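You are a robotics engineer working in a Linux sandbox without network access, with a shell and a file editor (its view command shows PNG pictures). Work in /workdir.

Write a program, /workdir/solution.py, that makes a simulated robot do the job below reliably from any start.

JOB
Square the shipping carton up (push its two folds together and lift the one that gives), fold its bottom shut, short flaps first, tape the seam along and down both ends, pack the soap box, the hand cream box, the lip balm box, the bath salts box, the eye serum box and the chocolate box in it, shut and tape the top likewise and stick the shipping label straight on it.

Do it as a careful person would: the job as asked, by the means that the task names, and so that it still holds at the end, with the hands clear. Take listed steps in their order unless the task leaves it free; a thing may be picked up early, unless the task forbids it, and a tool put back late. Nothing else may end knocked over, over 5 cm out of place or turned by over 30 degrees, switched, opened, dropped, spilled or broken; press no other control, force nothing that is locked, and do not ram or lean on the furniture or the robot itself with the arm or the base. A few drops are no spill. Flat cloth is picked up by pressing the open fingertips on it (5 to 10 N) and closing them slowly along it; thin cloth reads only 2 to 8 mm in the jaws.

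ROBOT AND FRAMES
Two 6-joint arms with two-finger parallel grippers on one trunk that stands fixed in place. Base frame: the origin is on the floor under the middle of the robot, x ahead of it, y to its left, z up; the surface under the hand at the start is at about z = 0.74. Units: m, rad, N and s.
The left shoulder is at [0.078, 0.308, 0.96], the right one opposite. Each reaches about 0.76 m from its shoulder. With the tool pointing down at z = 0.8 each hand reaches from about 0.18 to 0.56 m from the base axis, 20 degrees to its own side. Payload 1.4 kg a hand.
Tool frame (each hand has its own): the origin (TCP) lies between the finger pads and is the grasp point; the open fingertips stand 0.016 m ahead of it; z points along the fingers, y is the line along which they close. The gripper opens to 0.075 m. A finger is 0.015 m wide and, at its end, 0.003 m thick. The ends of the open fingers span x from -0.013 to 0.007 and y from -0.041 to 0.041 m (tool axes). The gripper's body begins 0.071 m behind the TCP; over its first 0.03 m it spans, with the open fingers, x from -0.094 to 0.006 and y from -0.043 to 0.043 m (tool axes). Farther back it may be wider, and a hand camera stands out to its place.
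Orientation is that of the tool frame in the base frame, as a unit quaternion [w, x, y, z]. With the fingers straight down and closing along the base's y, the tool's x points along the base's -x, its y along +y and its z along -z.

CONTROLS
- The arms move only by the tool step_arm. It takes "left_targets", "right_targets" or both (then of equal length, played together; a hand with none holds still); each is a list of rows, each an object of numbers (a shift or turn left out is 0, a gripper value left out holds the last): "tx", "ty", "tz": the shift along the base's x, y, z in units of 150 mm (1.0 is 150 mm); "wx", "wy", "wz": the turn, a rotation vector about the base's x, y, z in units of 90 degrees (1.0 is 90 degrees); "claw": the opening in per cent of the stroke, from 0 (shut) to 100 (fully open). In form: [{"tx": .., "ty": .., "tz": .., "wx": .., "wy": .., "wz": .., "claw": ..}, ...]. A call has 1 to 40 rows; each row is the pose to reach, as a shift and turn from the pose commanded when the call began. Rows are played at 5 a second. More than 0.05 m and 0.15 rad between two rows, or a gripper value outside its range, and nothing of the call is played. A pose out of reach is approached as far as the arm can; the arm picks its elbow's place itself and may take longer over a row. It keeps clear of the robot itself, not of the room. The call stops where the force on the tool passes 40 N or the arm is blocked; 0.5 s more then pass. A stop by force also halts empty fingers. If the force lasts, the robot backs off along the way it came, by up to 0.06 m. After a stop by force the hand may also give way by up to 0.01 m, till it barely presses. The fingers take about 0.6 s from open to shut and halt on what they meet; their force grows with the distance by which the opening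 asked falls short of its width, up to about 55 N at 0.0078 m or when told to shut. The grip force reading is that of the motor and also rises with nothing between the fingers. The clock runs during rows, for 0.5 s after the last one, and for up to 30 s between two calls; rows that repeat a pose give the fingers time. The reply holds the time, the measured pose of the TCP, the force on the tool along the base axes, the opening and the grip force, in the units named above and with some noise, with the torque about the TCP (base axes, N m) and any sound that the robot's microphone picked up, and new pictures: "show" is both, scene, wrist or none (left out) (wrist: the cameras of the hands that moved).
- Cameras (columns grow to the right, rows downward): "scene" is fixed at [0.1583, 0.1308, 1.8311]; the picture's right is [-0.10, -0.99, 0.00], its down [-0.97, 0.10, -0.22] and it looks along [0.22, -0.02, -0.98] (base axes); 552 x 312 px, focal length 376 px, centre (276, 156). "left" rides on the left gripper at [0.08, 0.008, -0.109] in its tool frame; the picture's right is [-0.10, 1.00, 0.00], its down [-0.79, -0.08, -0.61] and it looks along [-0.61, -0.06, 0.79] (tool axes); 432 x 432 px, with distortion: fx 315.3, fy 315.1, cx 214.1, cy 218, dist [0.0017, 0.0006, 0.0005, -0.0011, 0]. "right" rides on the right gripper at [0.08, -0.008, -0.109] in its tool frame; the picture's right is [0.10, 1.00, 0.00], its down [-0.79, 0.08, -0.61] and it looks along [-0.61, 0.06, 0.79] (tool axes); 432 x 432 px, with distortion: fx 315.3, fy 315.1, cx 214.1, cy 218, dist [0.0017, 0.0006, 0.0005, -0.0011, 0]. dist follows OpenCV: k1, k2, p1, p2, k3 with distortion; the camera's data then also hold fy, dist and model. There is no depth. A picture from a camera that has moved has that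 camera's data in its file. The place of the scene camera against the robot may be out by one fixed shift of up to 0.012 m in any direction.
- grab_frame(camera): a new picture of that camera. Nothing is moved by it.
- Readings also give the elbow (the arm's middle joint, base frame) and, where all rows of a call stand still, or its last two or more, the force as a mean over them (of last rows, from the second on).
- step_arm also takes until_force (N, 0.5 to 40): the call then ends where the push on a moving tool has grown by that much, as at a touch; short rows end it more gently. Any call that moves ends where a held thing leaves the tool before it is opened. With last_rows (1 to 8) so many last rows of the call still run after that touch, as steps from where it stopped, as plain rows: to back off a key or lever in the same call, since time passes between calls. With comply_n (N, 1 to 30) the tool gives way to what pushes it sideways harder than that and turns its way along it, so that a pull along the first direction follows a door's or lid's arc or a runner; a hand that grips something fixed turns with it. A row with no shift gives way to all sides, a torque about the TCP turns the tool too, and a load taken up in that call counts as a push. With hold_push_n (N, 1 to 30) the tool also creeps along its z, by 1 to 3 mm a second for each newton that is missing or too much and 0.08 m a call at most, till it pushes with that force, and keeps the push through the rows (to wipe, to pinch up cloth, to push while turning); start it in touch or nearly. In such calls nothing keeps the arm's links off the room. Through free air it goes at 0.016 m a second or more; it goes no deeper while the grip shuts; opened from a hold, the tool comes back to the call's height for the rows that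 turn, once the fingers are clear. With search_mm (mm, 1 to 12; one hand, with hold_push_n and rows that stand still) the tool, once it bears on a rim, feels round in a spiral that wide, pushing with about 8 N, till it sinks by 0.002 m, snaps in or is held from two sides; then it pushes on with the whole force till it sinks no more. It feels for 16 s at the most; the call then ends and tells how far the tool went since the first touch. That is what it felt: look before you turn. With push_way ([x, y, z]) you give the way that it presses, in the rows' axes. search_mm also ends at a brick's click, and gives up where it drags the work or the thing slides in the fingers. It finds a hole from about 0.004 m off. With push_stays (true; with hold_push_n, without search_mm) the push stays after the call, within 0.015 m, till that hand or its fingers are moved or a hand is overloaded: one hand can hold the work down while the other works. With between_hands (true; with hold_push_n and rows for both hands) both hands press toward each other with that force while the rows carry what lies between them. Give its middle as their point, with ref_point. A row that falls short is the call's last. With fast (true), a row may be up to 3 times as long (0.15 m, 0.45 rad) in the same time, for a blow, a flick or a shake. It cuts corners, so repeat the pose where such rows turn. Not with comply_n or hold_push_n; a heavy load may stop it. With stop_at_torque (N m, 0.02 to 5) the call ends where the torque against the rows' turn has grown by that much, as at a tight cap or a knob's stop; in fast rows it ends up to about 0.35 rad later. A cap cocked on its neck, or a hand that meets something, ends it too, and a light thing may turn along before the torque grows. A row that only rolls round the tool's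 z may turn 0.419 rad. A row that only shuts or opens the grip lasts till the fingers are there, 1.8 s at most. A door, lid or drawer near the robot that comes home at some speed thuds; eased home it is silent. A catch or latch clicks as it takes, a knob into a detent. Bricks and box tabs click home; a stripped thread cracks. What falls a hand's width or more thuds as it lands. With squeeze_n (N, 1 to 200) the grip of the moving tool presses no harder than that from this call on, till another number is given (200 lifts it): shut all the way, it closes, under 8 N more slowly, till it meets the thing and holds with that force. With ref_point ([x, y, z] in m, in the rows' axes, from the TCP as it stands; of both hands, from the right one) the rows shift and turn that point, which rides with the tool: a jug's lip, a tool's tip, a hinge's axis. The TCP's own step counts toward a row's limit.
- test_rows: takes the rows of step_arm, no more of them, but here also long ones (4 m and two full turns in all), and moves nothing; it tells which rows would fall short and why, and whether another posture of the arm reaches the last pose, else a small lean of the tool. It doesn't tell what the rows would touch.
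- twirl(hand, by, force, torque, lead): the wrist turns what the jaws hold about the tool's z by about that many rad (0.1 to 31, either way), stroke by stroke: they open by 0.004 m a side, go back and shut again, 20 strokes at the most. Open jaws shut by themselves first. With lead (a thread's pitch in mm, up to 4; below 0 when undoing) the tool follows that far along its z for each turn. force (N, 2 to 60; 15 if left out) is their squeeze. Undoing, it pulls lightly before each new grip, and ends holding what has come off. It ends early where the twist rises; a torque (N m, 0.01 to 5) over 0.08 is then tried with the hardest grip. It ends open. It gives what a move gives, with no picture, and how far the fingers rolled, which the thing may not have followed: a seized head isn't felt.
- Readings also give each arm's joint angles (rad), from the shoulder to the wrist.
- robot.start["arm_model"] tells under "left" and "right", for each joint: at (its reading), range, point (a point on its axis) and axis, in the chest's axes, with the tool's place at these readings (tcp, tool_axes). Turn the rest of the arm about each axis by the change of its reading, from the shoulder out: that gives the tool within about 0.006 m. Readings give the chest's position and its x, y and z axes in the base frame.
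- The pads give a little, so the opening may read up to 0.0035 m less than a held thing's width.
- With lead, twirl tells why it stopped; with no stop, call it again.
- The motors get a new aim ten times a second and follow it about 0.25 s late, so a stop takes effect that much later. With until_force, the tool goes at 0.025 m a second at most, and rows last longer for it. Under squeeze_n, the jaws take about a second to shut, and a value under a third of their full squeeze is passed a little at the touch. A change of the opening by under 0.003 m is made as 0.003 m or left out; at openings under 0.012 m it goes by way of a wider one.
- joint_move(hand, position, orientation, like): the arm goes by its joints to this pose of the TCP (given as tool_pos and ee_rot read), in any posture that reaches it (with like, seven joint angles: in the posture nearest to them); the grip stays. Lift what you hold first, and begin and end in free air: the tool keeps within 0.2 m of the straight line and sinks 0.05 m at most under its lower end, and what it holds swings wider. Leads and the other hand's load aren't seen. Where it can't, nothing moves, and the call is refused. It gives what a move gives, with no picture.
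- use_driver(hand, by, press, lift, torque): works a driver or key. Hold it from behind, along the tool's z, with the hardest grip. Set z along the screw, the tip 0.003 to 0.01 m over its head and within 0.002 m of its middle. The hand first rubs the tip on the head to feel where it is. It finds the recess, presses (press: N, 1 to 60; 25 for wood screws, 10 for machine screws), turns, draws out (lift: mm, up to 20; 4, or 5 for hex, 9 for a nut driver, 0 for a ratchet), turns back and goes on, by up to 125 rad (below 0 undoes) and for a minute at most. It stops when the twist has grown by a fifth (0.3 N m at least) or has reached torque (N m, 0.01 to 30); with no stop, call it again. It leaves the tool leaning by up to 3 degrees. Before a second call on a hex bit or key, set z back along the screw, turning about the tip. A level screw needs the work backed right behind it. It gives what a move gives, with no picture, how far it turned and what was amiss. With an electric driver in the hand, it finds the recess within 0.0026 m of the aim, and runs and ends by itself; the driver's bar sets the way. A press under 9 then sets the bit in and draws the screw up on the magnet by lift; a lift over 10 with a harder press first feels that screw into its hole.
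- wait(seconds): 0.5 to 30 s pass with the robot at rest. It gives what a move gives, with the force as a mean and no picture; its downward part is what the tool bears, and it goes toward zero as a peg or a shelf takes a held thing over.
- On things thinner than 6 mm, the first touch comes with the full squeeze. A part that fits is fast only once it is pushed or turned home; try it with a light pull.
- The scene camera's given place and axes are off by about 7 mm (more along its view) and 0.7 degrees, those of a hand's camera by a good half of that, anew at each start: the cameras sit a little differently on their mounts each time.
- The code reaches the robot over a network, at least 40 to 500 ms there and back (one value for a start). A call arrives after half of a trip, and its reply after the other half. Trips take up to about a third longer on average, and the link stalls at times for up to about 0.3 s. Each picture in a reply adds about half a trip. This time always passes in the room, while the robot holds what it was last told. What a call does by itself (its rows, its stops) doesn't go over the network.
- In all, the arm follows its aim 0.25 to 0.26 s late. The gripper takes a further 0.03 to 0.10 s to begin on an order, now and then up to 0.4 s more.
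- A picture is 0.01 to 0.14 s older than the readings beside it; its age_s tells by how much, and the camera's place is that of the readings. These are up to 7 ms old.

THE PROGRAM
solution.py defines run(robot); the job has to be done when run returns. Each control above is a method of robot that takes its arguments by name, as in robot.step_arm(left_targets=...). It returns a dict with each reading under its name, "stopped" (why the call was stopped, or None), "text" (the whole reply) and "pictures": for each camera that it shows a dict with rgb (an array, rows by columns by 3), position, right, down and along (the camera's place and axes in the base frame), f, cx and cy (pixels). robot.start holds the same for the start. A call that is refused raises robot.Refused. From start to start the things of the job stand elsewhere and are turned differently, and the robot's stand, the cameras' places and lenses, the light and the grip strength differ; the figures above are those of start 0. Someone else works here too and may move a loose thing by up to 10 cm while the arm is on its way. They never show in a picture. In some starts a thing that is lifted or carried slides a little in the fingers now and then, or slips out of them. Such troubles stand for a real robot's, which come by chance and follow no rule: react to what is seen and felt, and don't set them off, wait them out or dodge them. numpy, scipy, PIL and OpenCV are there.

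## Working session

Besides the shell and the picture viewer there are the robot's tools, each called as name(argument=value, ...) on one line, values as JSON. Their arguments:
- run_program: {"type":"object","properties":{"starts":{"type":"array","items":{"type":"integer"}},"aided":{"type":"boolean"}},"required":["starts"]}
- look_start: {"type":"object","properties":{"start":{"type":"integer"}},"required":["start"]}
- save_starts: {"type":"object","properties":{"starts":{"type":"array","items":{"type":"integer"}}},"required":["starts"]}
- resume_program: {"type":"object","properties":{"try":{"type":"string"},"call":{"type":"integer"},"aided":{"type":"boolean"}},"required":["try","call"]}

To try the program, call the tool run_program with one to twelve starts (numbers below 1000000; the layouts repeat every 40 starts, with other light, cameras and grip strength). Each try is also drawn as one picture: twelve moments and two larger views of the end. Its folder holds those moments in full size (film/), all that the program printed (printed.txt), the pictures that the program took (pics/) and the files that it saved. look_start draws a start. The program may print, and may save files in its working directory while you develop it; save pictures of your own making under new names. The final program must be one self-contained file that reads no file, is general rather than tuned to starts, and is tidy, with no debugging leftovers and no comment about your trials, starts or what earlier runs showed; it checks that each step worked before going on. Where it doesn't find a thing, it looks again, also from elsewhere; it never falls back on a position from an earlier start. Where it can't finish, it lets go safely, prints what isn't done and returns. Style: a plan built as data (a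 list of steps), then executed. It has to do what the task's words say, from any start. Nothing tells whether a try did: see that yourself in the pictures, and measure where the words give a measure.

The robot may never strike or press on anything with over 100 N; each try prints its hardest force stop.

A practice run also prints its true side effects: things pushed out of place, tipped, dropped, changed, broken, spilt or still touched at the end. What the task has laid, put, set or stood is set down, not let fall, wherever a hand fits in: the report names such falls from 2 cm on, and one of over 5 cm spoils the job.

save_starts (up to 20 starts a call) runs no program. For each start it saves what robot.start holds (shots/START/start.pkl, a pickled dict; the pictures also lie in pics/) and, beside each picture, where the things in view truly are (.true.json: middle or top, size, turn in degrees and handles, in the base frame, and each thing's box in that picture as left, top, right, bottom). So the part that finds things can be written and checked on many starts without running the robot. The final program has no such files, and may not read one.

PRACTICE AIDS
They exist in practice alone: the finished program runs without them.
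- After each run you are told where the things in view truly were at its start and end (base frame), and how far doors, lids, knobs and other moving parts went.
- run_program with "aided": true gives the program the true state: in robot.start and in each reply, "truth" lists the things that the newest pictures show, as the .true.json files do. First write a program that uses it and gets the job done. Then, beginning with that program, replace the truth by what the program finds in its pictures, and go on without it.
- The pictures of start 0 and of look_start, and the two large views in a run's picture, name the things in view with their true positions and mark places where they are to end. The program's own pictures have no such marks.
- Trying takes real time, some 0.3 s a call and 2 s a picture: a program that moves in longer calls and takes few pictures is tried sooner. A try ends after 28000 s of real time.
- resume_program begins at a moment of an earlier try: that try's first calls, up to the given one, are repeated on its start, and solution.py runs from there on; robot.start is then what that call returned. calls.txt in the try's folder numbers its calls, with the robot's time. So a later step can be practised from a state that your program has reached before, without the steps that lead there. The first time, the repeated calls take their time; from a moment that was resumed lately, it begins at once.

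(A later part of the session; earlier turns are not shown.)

```bash
cd /workdir; ls; wc -l src/*.py dev/*.py
```

```text
__pycache__
dev
pics
runs
shots
solution.py
src
start0
   107 src/a_base.py
   282 src/b_rig.py
   220 src/c_vision.py
   157 src/d_things.py
    97 src/e_job.py
   162 src/f_fold.py
    48 src/y_plan.py
    76 src/z_dev.py
     1 dev/_res.py
     1 dev/aik.py
    23 dev/all40.py
    16 dev/build.py
     8 dev/crop.py
    48 dev/dry.py
    17 dev/e1.py
    23 dev/e10.py
    21 dev/e11.py
    14 dev/e12.py
     5 dev/e13.py
    21 dev/e14.py
    15 dev/e15.py
    49 dev/e16.py
     8 dev/e17.py
    15 dev/e18.py
    13 dev/e19.py
    22 dev/e2.py
    14 dev/e20.py
    26 dev/e21.py
    19 dev/e22.py
    34 dev/e23.py
    11 dev/e24.py
     6 dev/e25.py
    24 dev/e26.py
    16 dev/e3.py
    16 dev/e4.py
    20 dev/e5.py
     5 dev/e6.py
    14 dev/e7.py
    16 dev/e8.py
    29 dev/e9.py
    37 dev/fake.py
    20 dev/geo.py
    12 dev/lay.py
   284 dev/lib0.py
    78 dev/lib1.py
    47 dev/lib2.py
    30 dev/lib3.py
    16 dev/load.py
    11 dev/mont.py
    20 dev/pe.py
    26 dev/r2.py
    17 dev/r3.py
    21 dev/reach.py
    12 dev/res.py
    15 dev/t0.py
    76 dev/vis0.py
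  2441 total
```

```bash
cd /workdir; cat src/a_base.py src/b_rig.py
```

```text
"""Make up a shipping carton, pack it, tape it and label it, with two arms.

The arms' readings are off by some degrees, so the program first calibrates each arm
against the flat carton and then plans in true coordinates.  The joints are springs of
known stiffness: a force is exerted by commanding a pose beyond the one to stand at.
Things are found by fitting their known shapes to the hand cameras' pictures.

Lengths are in metres, forces in newtons, joint angles in radians, all other angles in degrees.
"""
import math
from collections import namedtuple

import cv2
import numpy as np
from scipy.optimize import least_squares
from scipy.spatial.transform import Rotation

HANDS = ("left", "right")
SIDE = {"left": 1, "right": -1}
TABLE = 0.74


class Trouble(Exception):
    """A step did not go as it should."""


# ---------------------------------------------------------------- geometry

def V(*values):
    return np.array(values, float)


def unit(v):
    return v / (np.linalg.norm(v) + 1e-12)


def cosd(angle):
    return math.cos(math.radians(angle))


def sind(angle):
    return math.sin(math.radians(angle))


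def wrap(angle, period=360):
    return (angle + period / 2) % period - period / 2


def mix(a, b, share):
    return a + (b - a) * share


def ramp(x, zero, one):
    return np.clip((x - zero) / (one - zero), 0, 1)


def rotation(vector):
    return cv2.Rodrigues(np.array(vector, float))[0]


def rotation_vector(R):
    return Rotation.from_matrix(R).as_rotvec()


def Rx(angle):
    return rotation((math.radians(angle), 0, 0))


def Ry(angle):
    return rotation((0, math.radians(angle), 0))


def Rz(angle):
    return rotation((0, 0, math.radians(angle)))


def frame(z, y):
    """Axes with this z, and with y as near to the given one as can be."""
    z = unit(z)
    y = unit(y - z * (y @ z))
    return np.stack([np.cross(y, z), y, z], 1)


ZERO, UP = V(0, 0, 0), V(0, 0, 1)
DOWN = Ry(180)


class Place(namedtuple("Place", "x y yaw")):
    """Where a thing stands; called with a point in the thing's own axes, it gives that point."""

    def __call__(self, x=0.0, y=0.0, z=0.0):
        return V(self.x, self.y, 0) + self.axes @ V(x, y, z)

    @property
    def axes(self):
        return Rz(self.yaw)

    def carry(self, points):
        return points @ self.axes.T + V(self.x, self.y, 0)

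    def towards(self, other, share):
        return Place(*mix(V(*self), V(*other), share))

    def distance(self, other):
        return math.hypot(self.x - other.x, self.y - other.y)


# ---------------------------------------------------------------- the arms

SHOULDER_OUT, UPPER_ARM, FOREARM, ELBOW_ZERO = 0.02, 0.264, 0.2523, -0.240
WRIST, TOOL_AHEAD, TOOL_ASIDE = 0.074, 0.1664, 0.044
LOWEST = V(-2.571, -1.524, 0.5, -1.524, 0.047, -2.047)
HIGHEST = V(3.007, 2.047, 3.042, 1.524, 3.095, 2.047)
STIFFNESS = V(80, 80, 80, 10, 10, 10)
TIP = V(0, 0, 0.016)
STROKE = 0.075
CAMERA_EDGE = np.array([(0.1, y, z) for y in (-0.02, 0.02) for z in (-0.1, -0.135)])
HOME = V(0.55, -0.55, 1.85, 1.5, 1.57, 0)
AHEAD = V(0, 0.15, 1.8, 1.19, 1.57, 0)
# How far the joint zeros, the base (shift, turn) and the camera (shift, turn) may be off.
ERROR_SPREAD = np.repeat([0.014, 0.05, 0.015, 0.006, 0.005, 0.006], 3)


class Aim(namedtuple("Aim", "position R ref wrench claw")):
    """A pose of the TCP, the tool point that matters, the wrench to exert, and the opening."""

    @property
    def point(self):
        return self.position + self.R @ self.ref

    def shifted(self, by):
        return self._replace(position=self.position + by)

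    def towards(self, other, share):
        R = rotation(rotation_vector(other.R @ self.R.T) * share) @ self.R
        point = mix(self.position + self.R @ other.ref, other.point, share)
        return other._replace(position=point - R @ other.ref, R=R, wrench=mix(self.wrench, other.wrench, share))


def aim(point, R, force=ZERO, ref=TIP, claw=None):
    """The tool point ref stands at this point and pushes with this force."""
    return Aim(point - R @ ref, R, ref, np.r_[force, np.cross(R @ ref, force)], claw)


def clear_of_shelf(target):
    """The same aim, pitched back as far as the camera needs to miss the shelf that carries the arms."""
    point, R = target.point, target.R
    for _ in range(40):
        corners = point + (CAMERA_EDGE - target.ref) @ R.T
        if not ((corners[:, 0] < 0.19) & (corners[:, 2] < 0.905)).any():
            break
        R = Ry(1) @ R
    return target._replace(position=point - R @ target.ref, R=R)


class Arm:
    """One arm's geometry, and how far its readings are off."""

    def __init__(self, name):
        self.name, self.side = name, SIDE[name]
        self.base = V(0.06, 0.3 * self.side, 0.9602)
        self.error = np.zeros(len(ERROR_SPREAD))
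        self.camera = V(0.08, 0.008 * self.side, -0.109)
        self.sight = unit(V(-0.33, 0, 0.94))
        self.shade = None

    def chain(self, q):
        """The pose that these readings claim, and each joint's axis with a point on it."""
        heading, bend, roll = -self.side * q[0], self.side * (q[4] - math.pi / 2), -self.side * q[5]
        out = V(math.cos(heading), math.sin(heading), 0)
        across = V(-out[1], out[0], 0)

        def link(angle):
            return math.sin(angle) * out + math.cos(angle) * UP

        shoulder = self.base + SHOULDER_OUT * out
        elbow = shoulder + UPPER_ARM * link(q[1])
        wrist = elbow + FOREARM * link(q[1] + q[2] + ELBOW_ZERO)
        pitch = q[1] + q[2] + q[3]
        hand = wrist + WRIST * link(pitch)
        x0 = link(pitch + math.pi / 2)
        z = math.cos(bend) * link(pitch) + math.sin(bend) * across
        y0 = math.cos(bend) * across - math.sin(bend) * link(pitch)
        x, y = math.cos(roll) * x0 + math.sin(roll) * y0, math.cos(roll) * y0 - math.sin(roll) * x0
        axes = [-self.side * UP, across, across, across, -self.side * x0, -self.side * z]
        points = [self.base, shoulder, elbow, wrist, hand, hand]
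        return hand + TOOL_AHEAD * z + TOOL_ASIDE * x, np.array([x, y, z]).T, np.array(axes), np.array(points)

    def jacobian(self, q, ref=ZERO):
        p, R, axes, points = self.chain(q + self.error[:6])
        return np.vstack([np.cross(axes, p + R @ ref - points).T, axes.T])

    def pose(self, q, error=None):
        """Where the tool truly is at these readings."""
        error = self.error if error is None else error
        p, R = self.chain(q + error[:6])[:2]
        turn = rotation(error[9:12])
        return self.base + error[6:9] + turn @ (p - self.base), turn @ R

    def joints(self, p, R):
        """The readings at which the tool truly has this pose, whatever the joints' limits."""
        turn = rotation(self.error[9:12]).T
        R = turn @ R
        x, z = R[:, 0], R[:, 2]
        hand = turn @ (p - self.base - self.error[6:9]) - TOOL_AHEAD * z - TOOL_ASIDE * x
        heading = math.atan2(hand[1], hand[0])
        out = V(math.cos(heading), math.sin(heading), 0)
        bend = math.asin(np.clip(z @ V(-out[1], out[0], 0), -1, 1))
        pitch = (math.atan2(z @ out, z[2]) + 1.14) % (2 * math.pi) - 1.14
        x0 = math.cos(pitch) * out - math.sin(pitch) * UP
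        roll = math.atan2(x @ np.cross(z, x0), x @ x0)
        r, h = hand @ out - SHOULDER_OUT - WRIST * math.sin(pitch), hand[2] - WRIST * math.cos(pitch)
        elbow = math.acos(np.clip((r * r + h * h - UPPER_ARM ** 2 - FOREARM ** 2) / (2 * UPPER_ARM * FOREARM), -1, 1))
        q1 = math.atan2(r, h) - math.atan2(FOREARM * math.sin(elbow), UPPER_ARM + FOREARM * math.cos(elbow))
        q2 = elbow - ELBOW_ZERO
        return V(-self.side * heading, q1, q2, pitch - q1 - q2, math.pi / 2 + self.side * bend,
                 -self.side * roll) - self.error[:6]

    def margin(self, target):
        """How far the joints are from their limits at this aim."""
        q = self.joints(target.position, target.R)
        return min((q - LOWEST).min(), (HIGHEST - q).min())

    def solve(self, target):
        """Readings to stand at and to command.  Where a joint or the room runs out, the tool's lean gives way."""
        target = clear_of_shelf(target)
        q = self.joints(target.position, target.R)
        spring = self.jacobian(np.clip(q, LOWEST, HIGHEST)).T @ target.wrench / STIFFNESS
        low, high = np.maximum(LOWEST, LOWEST - spring), np.minimum(HIGHEST, HIGHEST - spring)
        if ((q < low) | (q > high)).any():
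            weights = V(1, 1, 1, 0.025, 0.025, 0.025)

            def misses(at):
                p, R = self.pose(at)
                return weights * np.r_[p + R @ target.ref - target.point, rotation_vector(R @ target.R.T)]

            q = least_squares(misses, np.clip(q, low + 0.001, high - 0.001), bounds=(low, high), ftol=1e-5, max_nfev=30,
                              jac=lambda at: weights[:, None] * self.jacobian(at, target.ref)).x
        return q, q + spring

    def gaze(self, eye, target, roll=0):
        """An aim with the camera near eye, the target in its clear view, and the wrist so rolled."""
        def misses(q):
            p, R = self.pose(q)
            camera = p + R @ self.camera
            return np.r_[camera - eye, unit(target - camera) - R @ self.sight, 0.05 * (q[5] - math.radians(roll))]

        first = V(-self.side * math.atan2(*(target - self.base)[1::-1]), 0, 1.6, 1.2, 1.57, math.radians(roll))
        q = least_squares(misses, np.clip(first, LOWEST + 0.01, HIGHEST - 0.01), bounds=(LOWEST, HIGHEST), ftol=1e-4).x
        return aim(*self.pose(q), ref=ZERO, claw=STROKE)


class Rig:
    """The robot, moved in true coordinates."""

    def __init__(self, robot):
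        self.robot, self.reading = robot, dict(robot.start)
        self.arms = {hand: Arm(hand) for hand in HANDS}
        self.aims, self.commanded = {}, {}
        self.heard = ""
        for hand in HANDS:
            self.forget(hand)

    def take(self, reply):
        self.reading.update(reply)
        self.heard += " ".join(line for line in reply["text"].split("\n") if "heard" in line)
        return reply

    def read_pose(self, hand):
        w, x, y, z = self.reading[hand + "_ee_rot"]
        return V(*self.reading[hand + "_tool_pos"]), Rotation.from_quat([x, y, z, w]).as_matrix()

    def q(self, hand):
        return np.delete(self.reading[hand + "_joint angles"], 2)

    def pose(self, hand):
        return self.arms[hand].pose(self.q(hand))

    def point(self, hand, ref=TIP):
        p, R = self.pose(hand)
        return p + R @ ref

    def opening(self, hand):
        return self.reading[hand + "_opening"]

    def forget(self, hand):
        """Take the hand to be commanded to where it is, as it is after a stop."""
        self.commanded[hand] = self.read_pose(hand)
        self.aims[hand] = aim(*self.pose(hand), ref=ZERO)

    def play(self, paths, **options):
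        """Play one aim a row for each hand.  Returns why the robot stopped, if it did."""
        poses = {hand: [self.commanded[hand] + (self.aims[hand],)] for hand in paths}
        for targets in zip(*paths.values()):
            new = {hand: self.arms[hand].chain(self.arms[hand].solve(target)[1])[:2] + (target,)
                   for hand, target in zip(paths, targets)}
            legs = {hand: (poses[hand][-1], new[hand][0] - poses[hand][-1][0],
                           rotation_vector(new[hand][1] @ poses[hand][-1][1].T)) for hand in paths}
            count = max(max(1, math.ceil(np.linalg.norm(shift) / 0.048), math.ceil(np.linalg.norm(turn) / 0.145))
                        for _, shift, turn in legs.values())
            for hand, ((p, R, _), shift, turn) in legs.items():
                poses[hand] += [(p + shift * k / count, rotation(turn * k / count) @ R, new[hand][2])
                                for k in range(1, count + 1)]
        for first in range(1, len(poses[next(iter(paths))]), 40):
            rows = {hand + "_targets": [self.row(hand, *pose) for pose in poses[hand][first:first + 40]]
                    for hand in paths}
            reply = self.take(self.robot.step_arm(**rows, **options))
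            if reply["stopped"]:
                for hand in HANDS:
                    self.forget(hand)
                return reply["stopped"]
            for hand in paths:
                p, R, target = poses[hand][first:first + 40][-1]
                self.commanded[hand], self.aims[hand] = (p, R), target._replace(claw=None)
        return None

    def row(self, hand, p, R, target):
        p0, R0 = self.commanded[hand]
        values = np.r_[(p - p0) / 0.15, rotation_vector(R @ R0.T) / (math.pi / 2)]
        row = dict(zip(("tx", "ty", "tz", "wx", "wy", "wz"), map(float, values)))
        if target.claw is not None:
            row["claw"] = float(np.clip(100 * target.claw / STROKE, 0, 100))
        return row

    def move(self, *stages, step=0.012, may_stop=False, **options):
        """Take the hands in straight lines through stages: dicts of an aim for each hand.

        A stage may set its own "step" (metres a row) and "hold" (rows to stay there).
        """
        hands = [hand for hand in HANDS if any(hand in stage for stage in stages)]
        now, paths = dict(self.aims), {hand: [] for hand in hands}
        for stage in stages:
            goal = {hand: stage.get(hand, now[hand]) for hand in hands}
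            count = max(rows_between(now[hand], goal[hand], stage.get("step", step)) for hand in hands)
            for hand in hands:
                paths[hand] += [now[hand].towards(goal[hand], k / count) for k in range(1, count + 1)]
                paths[hand] += [goal[hand]] * stage.get("hold", 0)
            now.update(goal)
        stopped = self.play(paths, **options)
        if stopped and not may_stop:
            raise Trouble(f"the move was stopped: {stopped}")
        return stopped

    def go(self, hand, *targets, **options):
        return self.move(*({hand: target} for target in targets), **options)

    def swing(self, **goals):
        """Take the hands through free air by turning their joints evenly."""
        ends = {hand: [self.arms[hand].solve(target)[0] for target in (self.aims[hand], goal)]
                for hand, goal in goals.items()}
        count = max(1 + int(np.abs(last - first).max() / 0.09) for first, last in ends.values())
        paths = {}
        for hand, goal in goals.items():
            paths[hand] = []
            for share in np.arange(1, count) / count:
                p, R = self.arms[hand].pose(mix(*ends[hand], share))
                paths[hand].append(self.aims[hand].towards(goal, share)._replace(position=p, R=R))
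            paths[hand].append(goal)
        stopped = self.play(paths)
        if stopped:
            raise Trouble(f"the move was stopped: {stopped}")

    def grip(self, hand, opening, **options):
        self.move({hand: self.aims[hand]._replace(claw=opening), "hold": 2}, **options)

    def settle(self, **targets):
        """Correct the commands by what the hands trail, so that they stand at these aims."""
        for _ in range(2):
            misses = {hand: target.point - self.point(hand, target.ref) for hand, target in targets.items()}
            if max(map(np.linalg.norm, misses.values())) > 0.0012:
                self.move({hand: self.aims[hand].shifted(np.clip(miss, -0.01, 0.01)) for hand, miss in misses.items()})

    def wait(self, seconds):
        self.take(self.robot.wait(seconds=seconds))

    def home(self, hand):
        return aim(*self.arms[hand].pose(HOME), ref=ZERO, claw=STROKE)

    def view(self, hand):
        picture = self.take(self.robot.grab_frame(camera=hand))["pictures"][hand]
        return View(picture, self.arms[hand], self.q(hand), self.read_pose(hand))


def rows_between(a, b, step):
    way = np.linalg.norm(b.point - a.position - a.R @ b.ref)
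    turn = np.linalg.norm(rotation_vector(b.R @ a.R.T))
    return max(1, math.ceil(way / step), math.ceil(turn / 0.12), math.ceil(np.linalg.norm((b.wrench - a.wrench)[:3]) / 4))
```

```bash
cd /workdir; cat src/c_vision.py src/d_things.py
```

```text
# ---------------------------------------------------------------- seeing

Colour = namedtuple("Colour", "hue width weakest strongest")
Fit = namedtuple("Fit", "x share count")
CORNERS = np.array([(i, j, k) for i in (0, 1) for j in (0, 1) for k in (0, 1)], float)


def block(low, high):
    return V(*low) + CORNERS * (V(*high) - V(*low))


class View:
    """A hand camera's picture, with hue and saturation taken against the grey of hand and table."""

    def __init__(self, picture, arm, q, claimed):
        self.arm, self.q = arm, q
        p, R = claimed
        axes = Rotation.from_matrix(np.array([picture[k] for k in ("right", "down", "along")]).T).as_matrix()
        self.mount = R.T @ (V(*picture["position"]) - p), R.T @ axes
        self.focal, self.centre = V(picture["f"], picture.get("fy", picture["f"])), V(picture["cx"], picture["cy"])
        logs = np.log(cv2.GaussianBlur(picture["rgb"].astype(np.float32), (0, 0), 0.7) + 6)
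        self.light = np.exp(logs.mean(-1)) - 6
        chroma = logs[..., ::2] - logs[..., 1:2]
        grey = np.median(chroma[-32:].reshape(-1, 2), 0) + V(-0.015, 0.015)
        plain = (np.linalg.norm(chroma - grey, axis=-1) < 0.08) & (self.light > 100)
        if plain.sum() > 3000:
            grey = np.median(chroma[plain], 0)
        chroma -= grey
        self.saturation = np.linalg.norm(chroma, axis=-1)
        self.hue = np.degrees(np.arctan2(chroma[..., 1], chroma[..., 0]))

    def camera(self, error=None):
        error = self.arm.error if error is None else error
        p, R = self.arm.pose(self.q, error)
        return p + R @ (self.mount[0] + error[12:15]), R @ rotation(error[15:18]) @ self.mount[1]

    def project(self, points, camera=None):
        position, axes = camera or self.camera()
        local = (points - position) @ axes
        return local[..., :2] / np.maximum(local[..., 2:], 0.02) * self.focal + self.centre

    def on_level(self, pixel, z):
        """Where the ray through this pixel meets that height."""
        position, axes = self.camera()
        ray = axes @ np.r_[(pixel - self.centre) / self.focal, 1]
        return position + ray * (z - position[2]) / min(ray[2], -0.05)

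    def masked(self, image):
        """The image with NaN where the open fingers hide the view."""
        image = image.astype(np.float32)
        if self.arm.shade is not None:
            image[self.arm.shade] = np.nan
        return image

    def showing(self, colour):
        """For each pixel, from 0 to 1, whether it has this colour."""
        off = np.abs(wrap(self.hue - colour.hue))
        return self.masked(ramp(off, 1.3 * colour.width, 0.7 * colour.width)
                           * ramp(self.saturation, 0.5 * colour.weakest, 1.5 * colour.weakest)
                           * ramp(self.saturation, 1.1 * colour.strongest, 0.9 * colour.strongest))

    def sample(self, image, points):
        """The image's values where these points show; NaN where they are not in view."""
        pixels = self.project(np.reshape(points, (-1, 1, 3))).astype(np.float32)
        return cv2.remap(image, pixels, None, cv2.INTER_LINEAR, borderValue=np.nan)[:, 0]


def raster(solids, shape, scale=1.0):
    """The silhouette of projected convex solids."""
    mask = np.zeros(shape, np.uint8)
    for corners in np.round(((np.clip(solids, -4000, 4000) + 0.5) * scale - 0.5) * 16).astype(np.int32):
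        cv2.fillConvexPoly(mask, cv2.convexHull(corners), 1, shift=4)
    return mask


def between(solids, samples):
    k, i, j = samples[:, :3].astype(int).T
    return mix(solids[k, i], solids[k, j], samples[:, 3:4])


def outline(solids, shape, gap):
    """Samples along a silhouette; each is a solid, two of its corners, a share, and the outward normal."""
    samples = [np.zeros((0, 6))]
    for k, corners in enumerate(solids):
        hull = cv2.convexHull(corners.astype(np.float32), returnPoints=False)[:, 0]
        for i, j in zip(hull, np.roll(hull, -1)):
            way = corners[j] - corners[i]
            count = int(np.linalg.norm(way) / gap)
            if 0 < count < 500:
                normal = unit(V(way[1], -way[0]))
                normal *= np.sign(normal @ (corners[i] - corners.mean(0)) + 1e-9)
                samples.append(np.c_[np.tile([k, i, j], (count, 1)), (np.arange(count) + 0.5) / count,
                                     np.tile(normal, (count, 1))])
    samples = np.vstack(samples)
    pixels = between(solids, samples)
    samples = samples[((pixels > 4) & (pixels < V(*shape[::-1]) - 5)).all(1)]
    outside = np.round(between(solids, samples) + 1.6 * samples[:, 4:]).astype(int)
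    return samples[raster(solids, shape)[outside[:, 1], outside[:, 0]] == 0]


def edges(image, pixels, normals, reach):
    """Along each normal: how far off the best step out of the colour is, whether there is one, and whether in view."""
    if not len(pixels):
        return np.zeros(0), np.zeros(0, bool), np.zeros(0, bool)
    width, size = 3, 2 * reach + 1
    ways = np.arange(-reach - width, reach + width + 1)
    places = (pixels[:, None] + ways[None, :, None] * normals[:, None]).astype(np.float32)
    values = cv2.remap(image, places, None, cv2.INTER_LINEAR, borderValue=np.nan)
    steps = sum(values[:, width - k:width - k + size] - values[:, width + k:width + k + size]
                for k in range(1, width + 1)) / width
    in_view, steps, rows = ~np.isnan(steps[:, reach]), np.nan_to_num(steps), np.arange(len(pixels))
    best = (steps * (1 - 0.3 * np.abs(np.arange(size) - reach) / reach)).argmax(1)
    around = np.clip(best[:, None] + np.arange(-2, 3), 0, size - 1)
    weights = np.maximum(steps[rows[:, None], around] - 0.5 * steps[rows, best][:, None], 0) + 1e-9
    return (around * weights).sum(1) / weights.sum(1) - reach, steps[rows, best] > 0.45, in_view


def fit_outline(x, mean, spread, scene, images, reaches, gap=7, more=lambda x: np.zeros(0)):
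    """Fit x so that the solids scene(x), projected into each image, have that image's outline.

    mean and spread are the prior; more(x) gives further misses, in pixels.
    """
    x, share, count = V(*x), 0.0, 0
    for reach in reaches:
        found, in_view = [], 0
        for solids, image in zip(scene(x), images):
            samples = outline(solids, image.shape, gap)
            pixels, normals = between(solids, samples), samples[:, 4:]
            offsets, good, seen = edges(image, pixels, normals, reach)
            found.append((samples[good], ((pixels * normals).sum(1) + offsets)[good]))
            in_view += seen.sum()

        def misses(at):
            return np.concatenate([(between(solids, samples) * samples[:, 4:]).sum(1) - goal
                                   for solids, (samples, goal) in zip(scene(at), found)] + [more(at)])

        miss, scale, change = misses(x), max(1.0, reach / 4), np.zeros(len(x))
        J = np.stack([(misses(x + 1e-3 * way) - miss) * 1e3 for way in np.diag(spread)], 1)
        for _ in range(6):
            weights = 0.25 / (scale + (miss + J @ change) ** 2 / scale) ** 2
            weights[len(miss) - len(more(x)):] = 0.5
            change = -np.linalg.solve(J.T @ (weights[:, None] * J) + np.eye(len(x)),
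                                      J.T @ (weights * miss) + (x - mean) / spread)
        x = x + change * spread
        count = int((np.abs(miss + J @ change) < 2.5).sum())
        share = count / max(in_view, 1)
    return Fit(x, share, count)


def fit_area(seeds, steps, scene, images):
    """The x, near the best of the seeds, whose silhouette covers most of the colour and least else."""
    gains = [cv2.resize(np.nan_to_num(2 * image - 1), None, fx=0.25, fy=0.25, interpolation=cv2.INTER_AREA)
             for image in images]

    def score(x):
        return sum((gain * raster(solids, gain.shape, 0.25)).sum() for solids, gain in zip(scene(x), gains))

    x = max((V(*seed) for seed in seeds), key=score)
    ways = [way for way in np.vstack([np.diag(steps), -np.diag(steps)]) if way.any()]
    best = score(x)
    for scale in (1, 0.5, 0.25, 0.125):
        for _ in range(12):
            before = best
            for way in ways:
                trial = score(x + scale * way)
                if trial > best:
                    x, best = x + scale * way, trial
            if best == before:
                break
    return x


def blobs(views, images, z, region, least=60):
    """Middles, at this height, of the biggest patches of a colour within (x0, x1, y0, y1)."""
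    found = []
    for view, image in zip(views, images):
        _, _, stats, middles = cv2.connectedComponentsWithStats((image > 0.5).astype(np.uint8))
        for area, middle in zip(stats[1:, cv2.CC_STAT_AREA], middles[1:]):
            if area > least:
                x, y, _ = view.on_level(middle, z)
                if region[0] < x < region[1] and region[2] < y < region[3]:
                    found.append((area, x, y))
    return [(x, y) for _, x, y in sorted(found, reverse=True)[:5]]


def locate(views, images, solids, seeds, steps, spread, mean=None, gap=5):
    """Fit the parameters of solids(x) to these images, coarsely from the seeds and then finely."""
    if not len(seeds):
        return Fit(None, 0.0, 0)
    cameras = [view.camera() for view in views]

    def scene(x):
        shape = solids(x)
        return [view.project(shape, camera) for view, camera in zip(views, cameras)]

    x = fit_area(seeds, steps, scene, images)
    return fit_outline(x, x if mean is None else mean, V(*spread), scene, images, (12, 8, 5, 4), gap)


def fingertips(views):
    """What the open fingers hide in these views, and the pixels of their two tips."""
    brightest = np.max([view.light for view in views], 0)
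    _, labels = cv2.connectedComponents((brightest < 0.62 * np.median(brightest[:150])).astype(np.uint8))
    shade = np.isin(labels, [labels[310, 70], labels[310, 370], labels[420, 216]]) & (labels > 0)
    p, R = views[0].arm.pose(views[0].q)
    tips = []
    for column, row in views[0].project(FINGERTIPS @ R.T + p).astype(int):
        rows, columns = np.nonzero(shade[row - 28:row + 28, column - 25:column + 25])
        if not len(rows) or rows.min() == 0:
            raise Trouble("the fingertips do not stand out in the pictures")
        tips.append((column - 25 + columns[rows < rows.min() + 3].mean(), row - 28 + rows.min()))
    return cv2.dilate(shade.astype(np.uint8), np.ones((9, 9))) > 0, np.array(tips)


def gap(points, solid):
    """How far the nearest of the points is from a solid, seen from above; below zero inside it."""
    hull = cv2.convexHull(np.float32(solid[:, :2] * 1000))
    return -max(cv2.pointPolygonTest(hull, (1000 * float(p[0]), 1000 * float(p[1])), True) for p in points) / 1000


# ---------------------------------------------------------------- the things

CARD = Colour(-58, 16, 0.19, 0.62)
FINGERTIPS = np.array([(0.005, -0.039, 0.016), (0.005, 0.039, 0.016)])
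CARD_THICKNESS = 0.0035


def flat_panel(y0, y1, z0, z1, half):
    corners = block((-half, y0, TABLE), (half, y1, TABLE + CARD_THICKNESS))
    corners[:, 2] += np.where(CORNERS[:, 1] > 0, z1, z0)
    return corners


# The flat carton: each wall, and the same again with its two flaps.  Its folds are at y = -0.185 and 0.185.
FLAT = np.array([flat_panel(y0 + inset, y1 - inset, z0, z1, half)
                 for y0, y1, z0, z1, flaps in ((-0.035, 0.185, 0, 0, 0.1235), (-0.185, -0.035, 0.005, 0, 0.1192),
                                               (0.035, 0.185, 0.006, 0.0035, 0.1192),
                                               (-0.185, 0.035, 0.006, 0.006, 0.1235))
                 for inset, half in ((-0.001, 0.048), (0.0028, flaps))])


def find_flat(views):
    images = [view.showing(CARD) for view in views]
    seeds = [(x, y, yaw) for x, y in blobs(views, images, TABLE, (0.15, 0.7, -0.4, 0.4), 1500)
             for yaw in (-45, -20, 0, 20, 45)]
    return locate(views, images, lambda x: Place(*x).carry(FLAT), seeds, (0.03, 0.03, 10), (0.05, 0.05, 20), gap=7)


def fit_arms(views, flat):
    """Both arms' errors and the flat carton's place, from its outline in all these views."""
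    arms = {view.arm.name: view.arm for view in views}
    size, tips = len(ERROR_SPREAD), {}
    for hand, arm in arms.items():
        arm.error = np.zeros(size)
        own = [view for view in views if view.arm is arm]
        arm.shade, pixels = fingertips(own)
        tips[hand] = own[0], pixels

    def error(x, hand):
        return x[3:].reshape(2, size)[HANDS.index(hand)]

    def scene(x):
        shape = Place(*x[:3]).carry(FLAT)
        return [view.project(shape, view.camera(error(x, view.arm.name))) for view in views]

    def other_misses(x):
        """The fingertips have to show where they do, and straight ahead the TCP is about where it is read."""
        misses = []
        for hand, (view, pixels) in tips.items():
            arm = arms[hand]
            p, R = arm.pose(view.q, error(x, hand))
            misses += list(view.project(FINGERTIPS @ R.T + p, view.camera(error(x, hand))) - pixels)
            misses.append((arm.pose(AHEAD, error(x, hand))[0] - arm.chain(AHEAD)[0]) / 0.002)
        return np.concatenate(misses)

    mean = np.r_[flat, np.zeros(2 * size)]
    fit = fit_outline(mean, mean, np.r_[0.1, 0.1, 30, ERROR_SPREAD, ERROR_SPREAD], scene,
                      [view.showing(CARD) for view in views], (50, 40, 25, 15, 8, 5, 4), more=other_misses)
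    for hand, arm in arms.items():
        arm.error = error(fit.x, hand)
    return fit


# The standing carton in its own axes: y runs along the seam, the far side is at +x.
HALF_LENGTH, HALF_WIDTH = 0.11, 0.075
HINGE_BOTTOM_UP, HINGE_TOP_UP = 0.912, 0.840
Carton = namedtuple("Carton", "place skew flaps")


def carton_solids(x, hinge):
    """Walls and upper flaps for x: place, skew, and how far the left, right, far and near flaps lean in."""
    along, across = V(0, 1, 0), Rz(x[3]) @ V(1, 0, 0)
    sides = ((HALF_LENGTH * along, across, HALF_WIDTH, 0.071), (-HALF_LENGTH * along, -across, HALF_WIDTH, 0.071),
             (HALF_WIDTH * across, -along, HALF_LENGTH, 0.075), (-HALF_WIDTH * across, along, HALF_LENGTH, 0.075))
    u, v, w = CORNERS.T[:, :, None]
    solids = []
    for (middle, way, half, length), lean in zip(sides, x[4:]):
        out, middle = V(-way[1], way[0], 0), middle + hinge * UP
        solids.append(middle + (2 * u - 1) * (half + 0.002) * way + v * CARD_THICKNESS * out + w * (TABLE - hinge) * UP)
        rise, face = cosd(lean) * UP - sind(lean) * out, cosd(lean) * out + sind(lean) * UP
        solids.append(middle + (2 * u - 1) * (half - 0.0028) * way + v * CARD_THICKNESS * face + w * length * rise)
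    return Place(*x[:3]).carry(np.array(solids))


def find_carton(views, hinge, expected, far=False):
    """The standing carton, looked for near where and how it is expected, or else far around."""
    images = [view.showing(CARD) for view in views]
    mean = V(*expected.place, expected.skew, *expected.flaps)
    shifts, turns = ((-0.1, -0.05, 0, 0.05, 0.1), (-60, -30, 0, 30, 60, 90)) if far else ((0,), (0,))
    seeds = [mean + V(x, y, yaw, 0, 0, 0, 0, 0) for x in shifts for y in shifts for yaw in turns]
    return locate(views, images, lambda x: carton_solids(x, hinge), seeds, (0.015, 0.015, 8, 0, 0, 0, 0, 0),
                  (0.02, 0.02, 15, 5, 12, 12, 12, 12))


Box = namedtuple("Box", "name length width height colour")
BOXES = [Box("soap box", 0.078, 0.052, 0.028, Colour(11, 24, 0.075, 0.45)),
         Box("hand cream box", 0.095, 0.040, 0.030, Colour(-131, 20, 0.13, 2)),
         Box("lip balm box", 0.072, 0.030, 0.024, Colour(-83, 11, 0.3, 2)),
         Box("bath salts box", 0.075, 0.050, 0.032, Colour(61, 20, 0.13, 2)),
         Box("eye serum box", 0.085, 0.032, 0.032, Colour(139, 18, 0.14, 2)),
         Box("chocolate box", 0.085, 0.054, 0.022, Colour(5, 16, 0.36, 3))]


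def box_solid(box):
    return block((-box.length / 2, -box.width / 2, 0), (box.length / 2, box.width / 2, box.height))


def find_box(views, box, region, floor=TABLE):
    """Place of a box that lies flat within (x0, x1, y0, y1), with its length along its own x."""
    images = [view.showing(box.colour) for view in views]
    solid = box_solid(box)[None] + floor * UP
    seeds = [(x, y, yaw) for x, y in blobs(views, images, floor + 0.7 * box.height, region)
             for yaw in range(-75, 91, 15)]
    return locate(views, images, lambda x: Place(*x).carry(solid), seeds, (0.008, 0.008, 8), (0.02, 0.02, 20), gap=4)


def disc(x, y, radius, z):
    angles = np.arange(8) * math.pi / 4
    return np.c_[x + radius * np.cos(angles), y + radius * np.sin(angles), np.full(8, z)]


# The tape gun in its own axes, as it lies on its side: x runs from the butt to the roller.
GUN_BLUE = Colour(134, 18, 0.22, 2)
GUN_LEVEL = 0.767
GUN_HANDLE, GUN_HUB = block((-0.152, -0.028, 0.7515), (-0.025, -0.008, 0.7825)), disc(0.035, 0.011, 0.0368, 0.7914)


def find_gun(views, region):
    images = [view.showing(GUN_BLUE) for view in views]
    solids = np.array([GUN_HANDLE, GUN_HUB])
    seeds = [(*(V(x, y, 0) - Rz(yaw) @ solid.mean(0))[:2], yaw) for x, y in blobs(views, images, 0.785, region, 300)
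             for solid in solids for yaw in range(-90, 61, 10)]
    return locate(views, images, lambda x: Place(*x).carry(solids), seeds, (0.01, 0.01, 5), (0.02, 0.02, 20))


GUN_ROLL = np.vstack([disc(0.035, 0.011, 0.059, z) for z in (TABLE, 0.792)])
LABEL_LEVEL = 0.815
LABEL = block((-0.057, -0.038, 0), (0.057, 0.038, 0.0001))


def whiteness(view, level):
    """Plain and nearly as bright as the brightest of the points at this level."""
    plain = view.saturation < 0.14
    top = np.percentile(view.light[plain], level)
    return view.masked(ramp(view.light, 0.74 * top, 0.9 * top) * plain)


def find_label(views, region, z=LABEL_LEVEL):
    images = []
    for view in views:
        white = whiteness(view, 99)
        images.append(view.masked(cv2.morphologyEx(np.nan_to_num(white), cv2.MORPH_CLOSE, np.ones((9, 9)))))
    seeds = [(x, y, yaw) for x, y in blobs(views, images, z, region, 500) for yaw in range(-60, 61, 15)]
    solid = LABEL[None] + z * UP
    return locate(views, images, lambda x: Place(*x).carry(solid), seeds, (0.01, 0.01, 6), (0.02, 0.02, 20))
```

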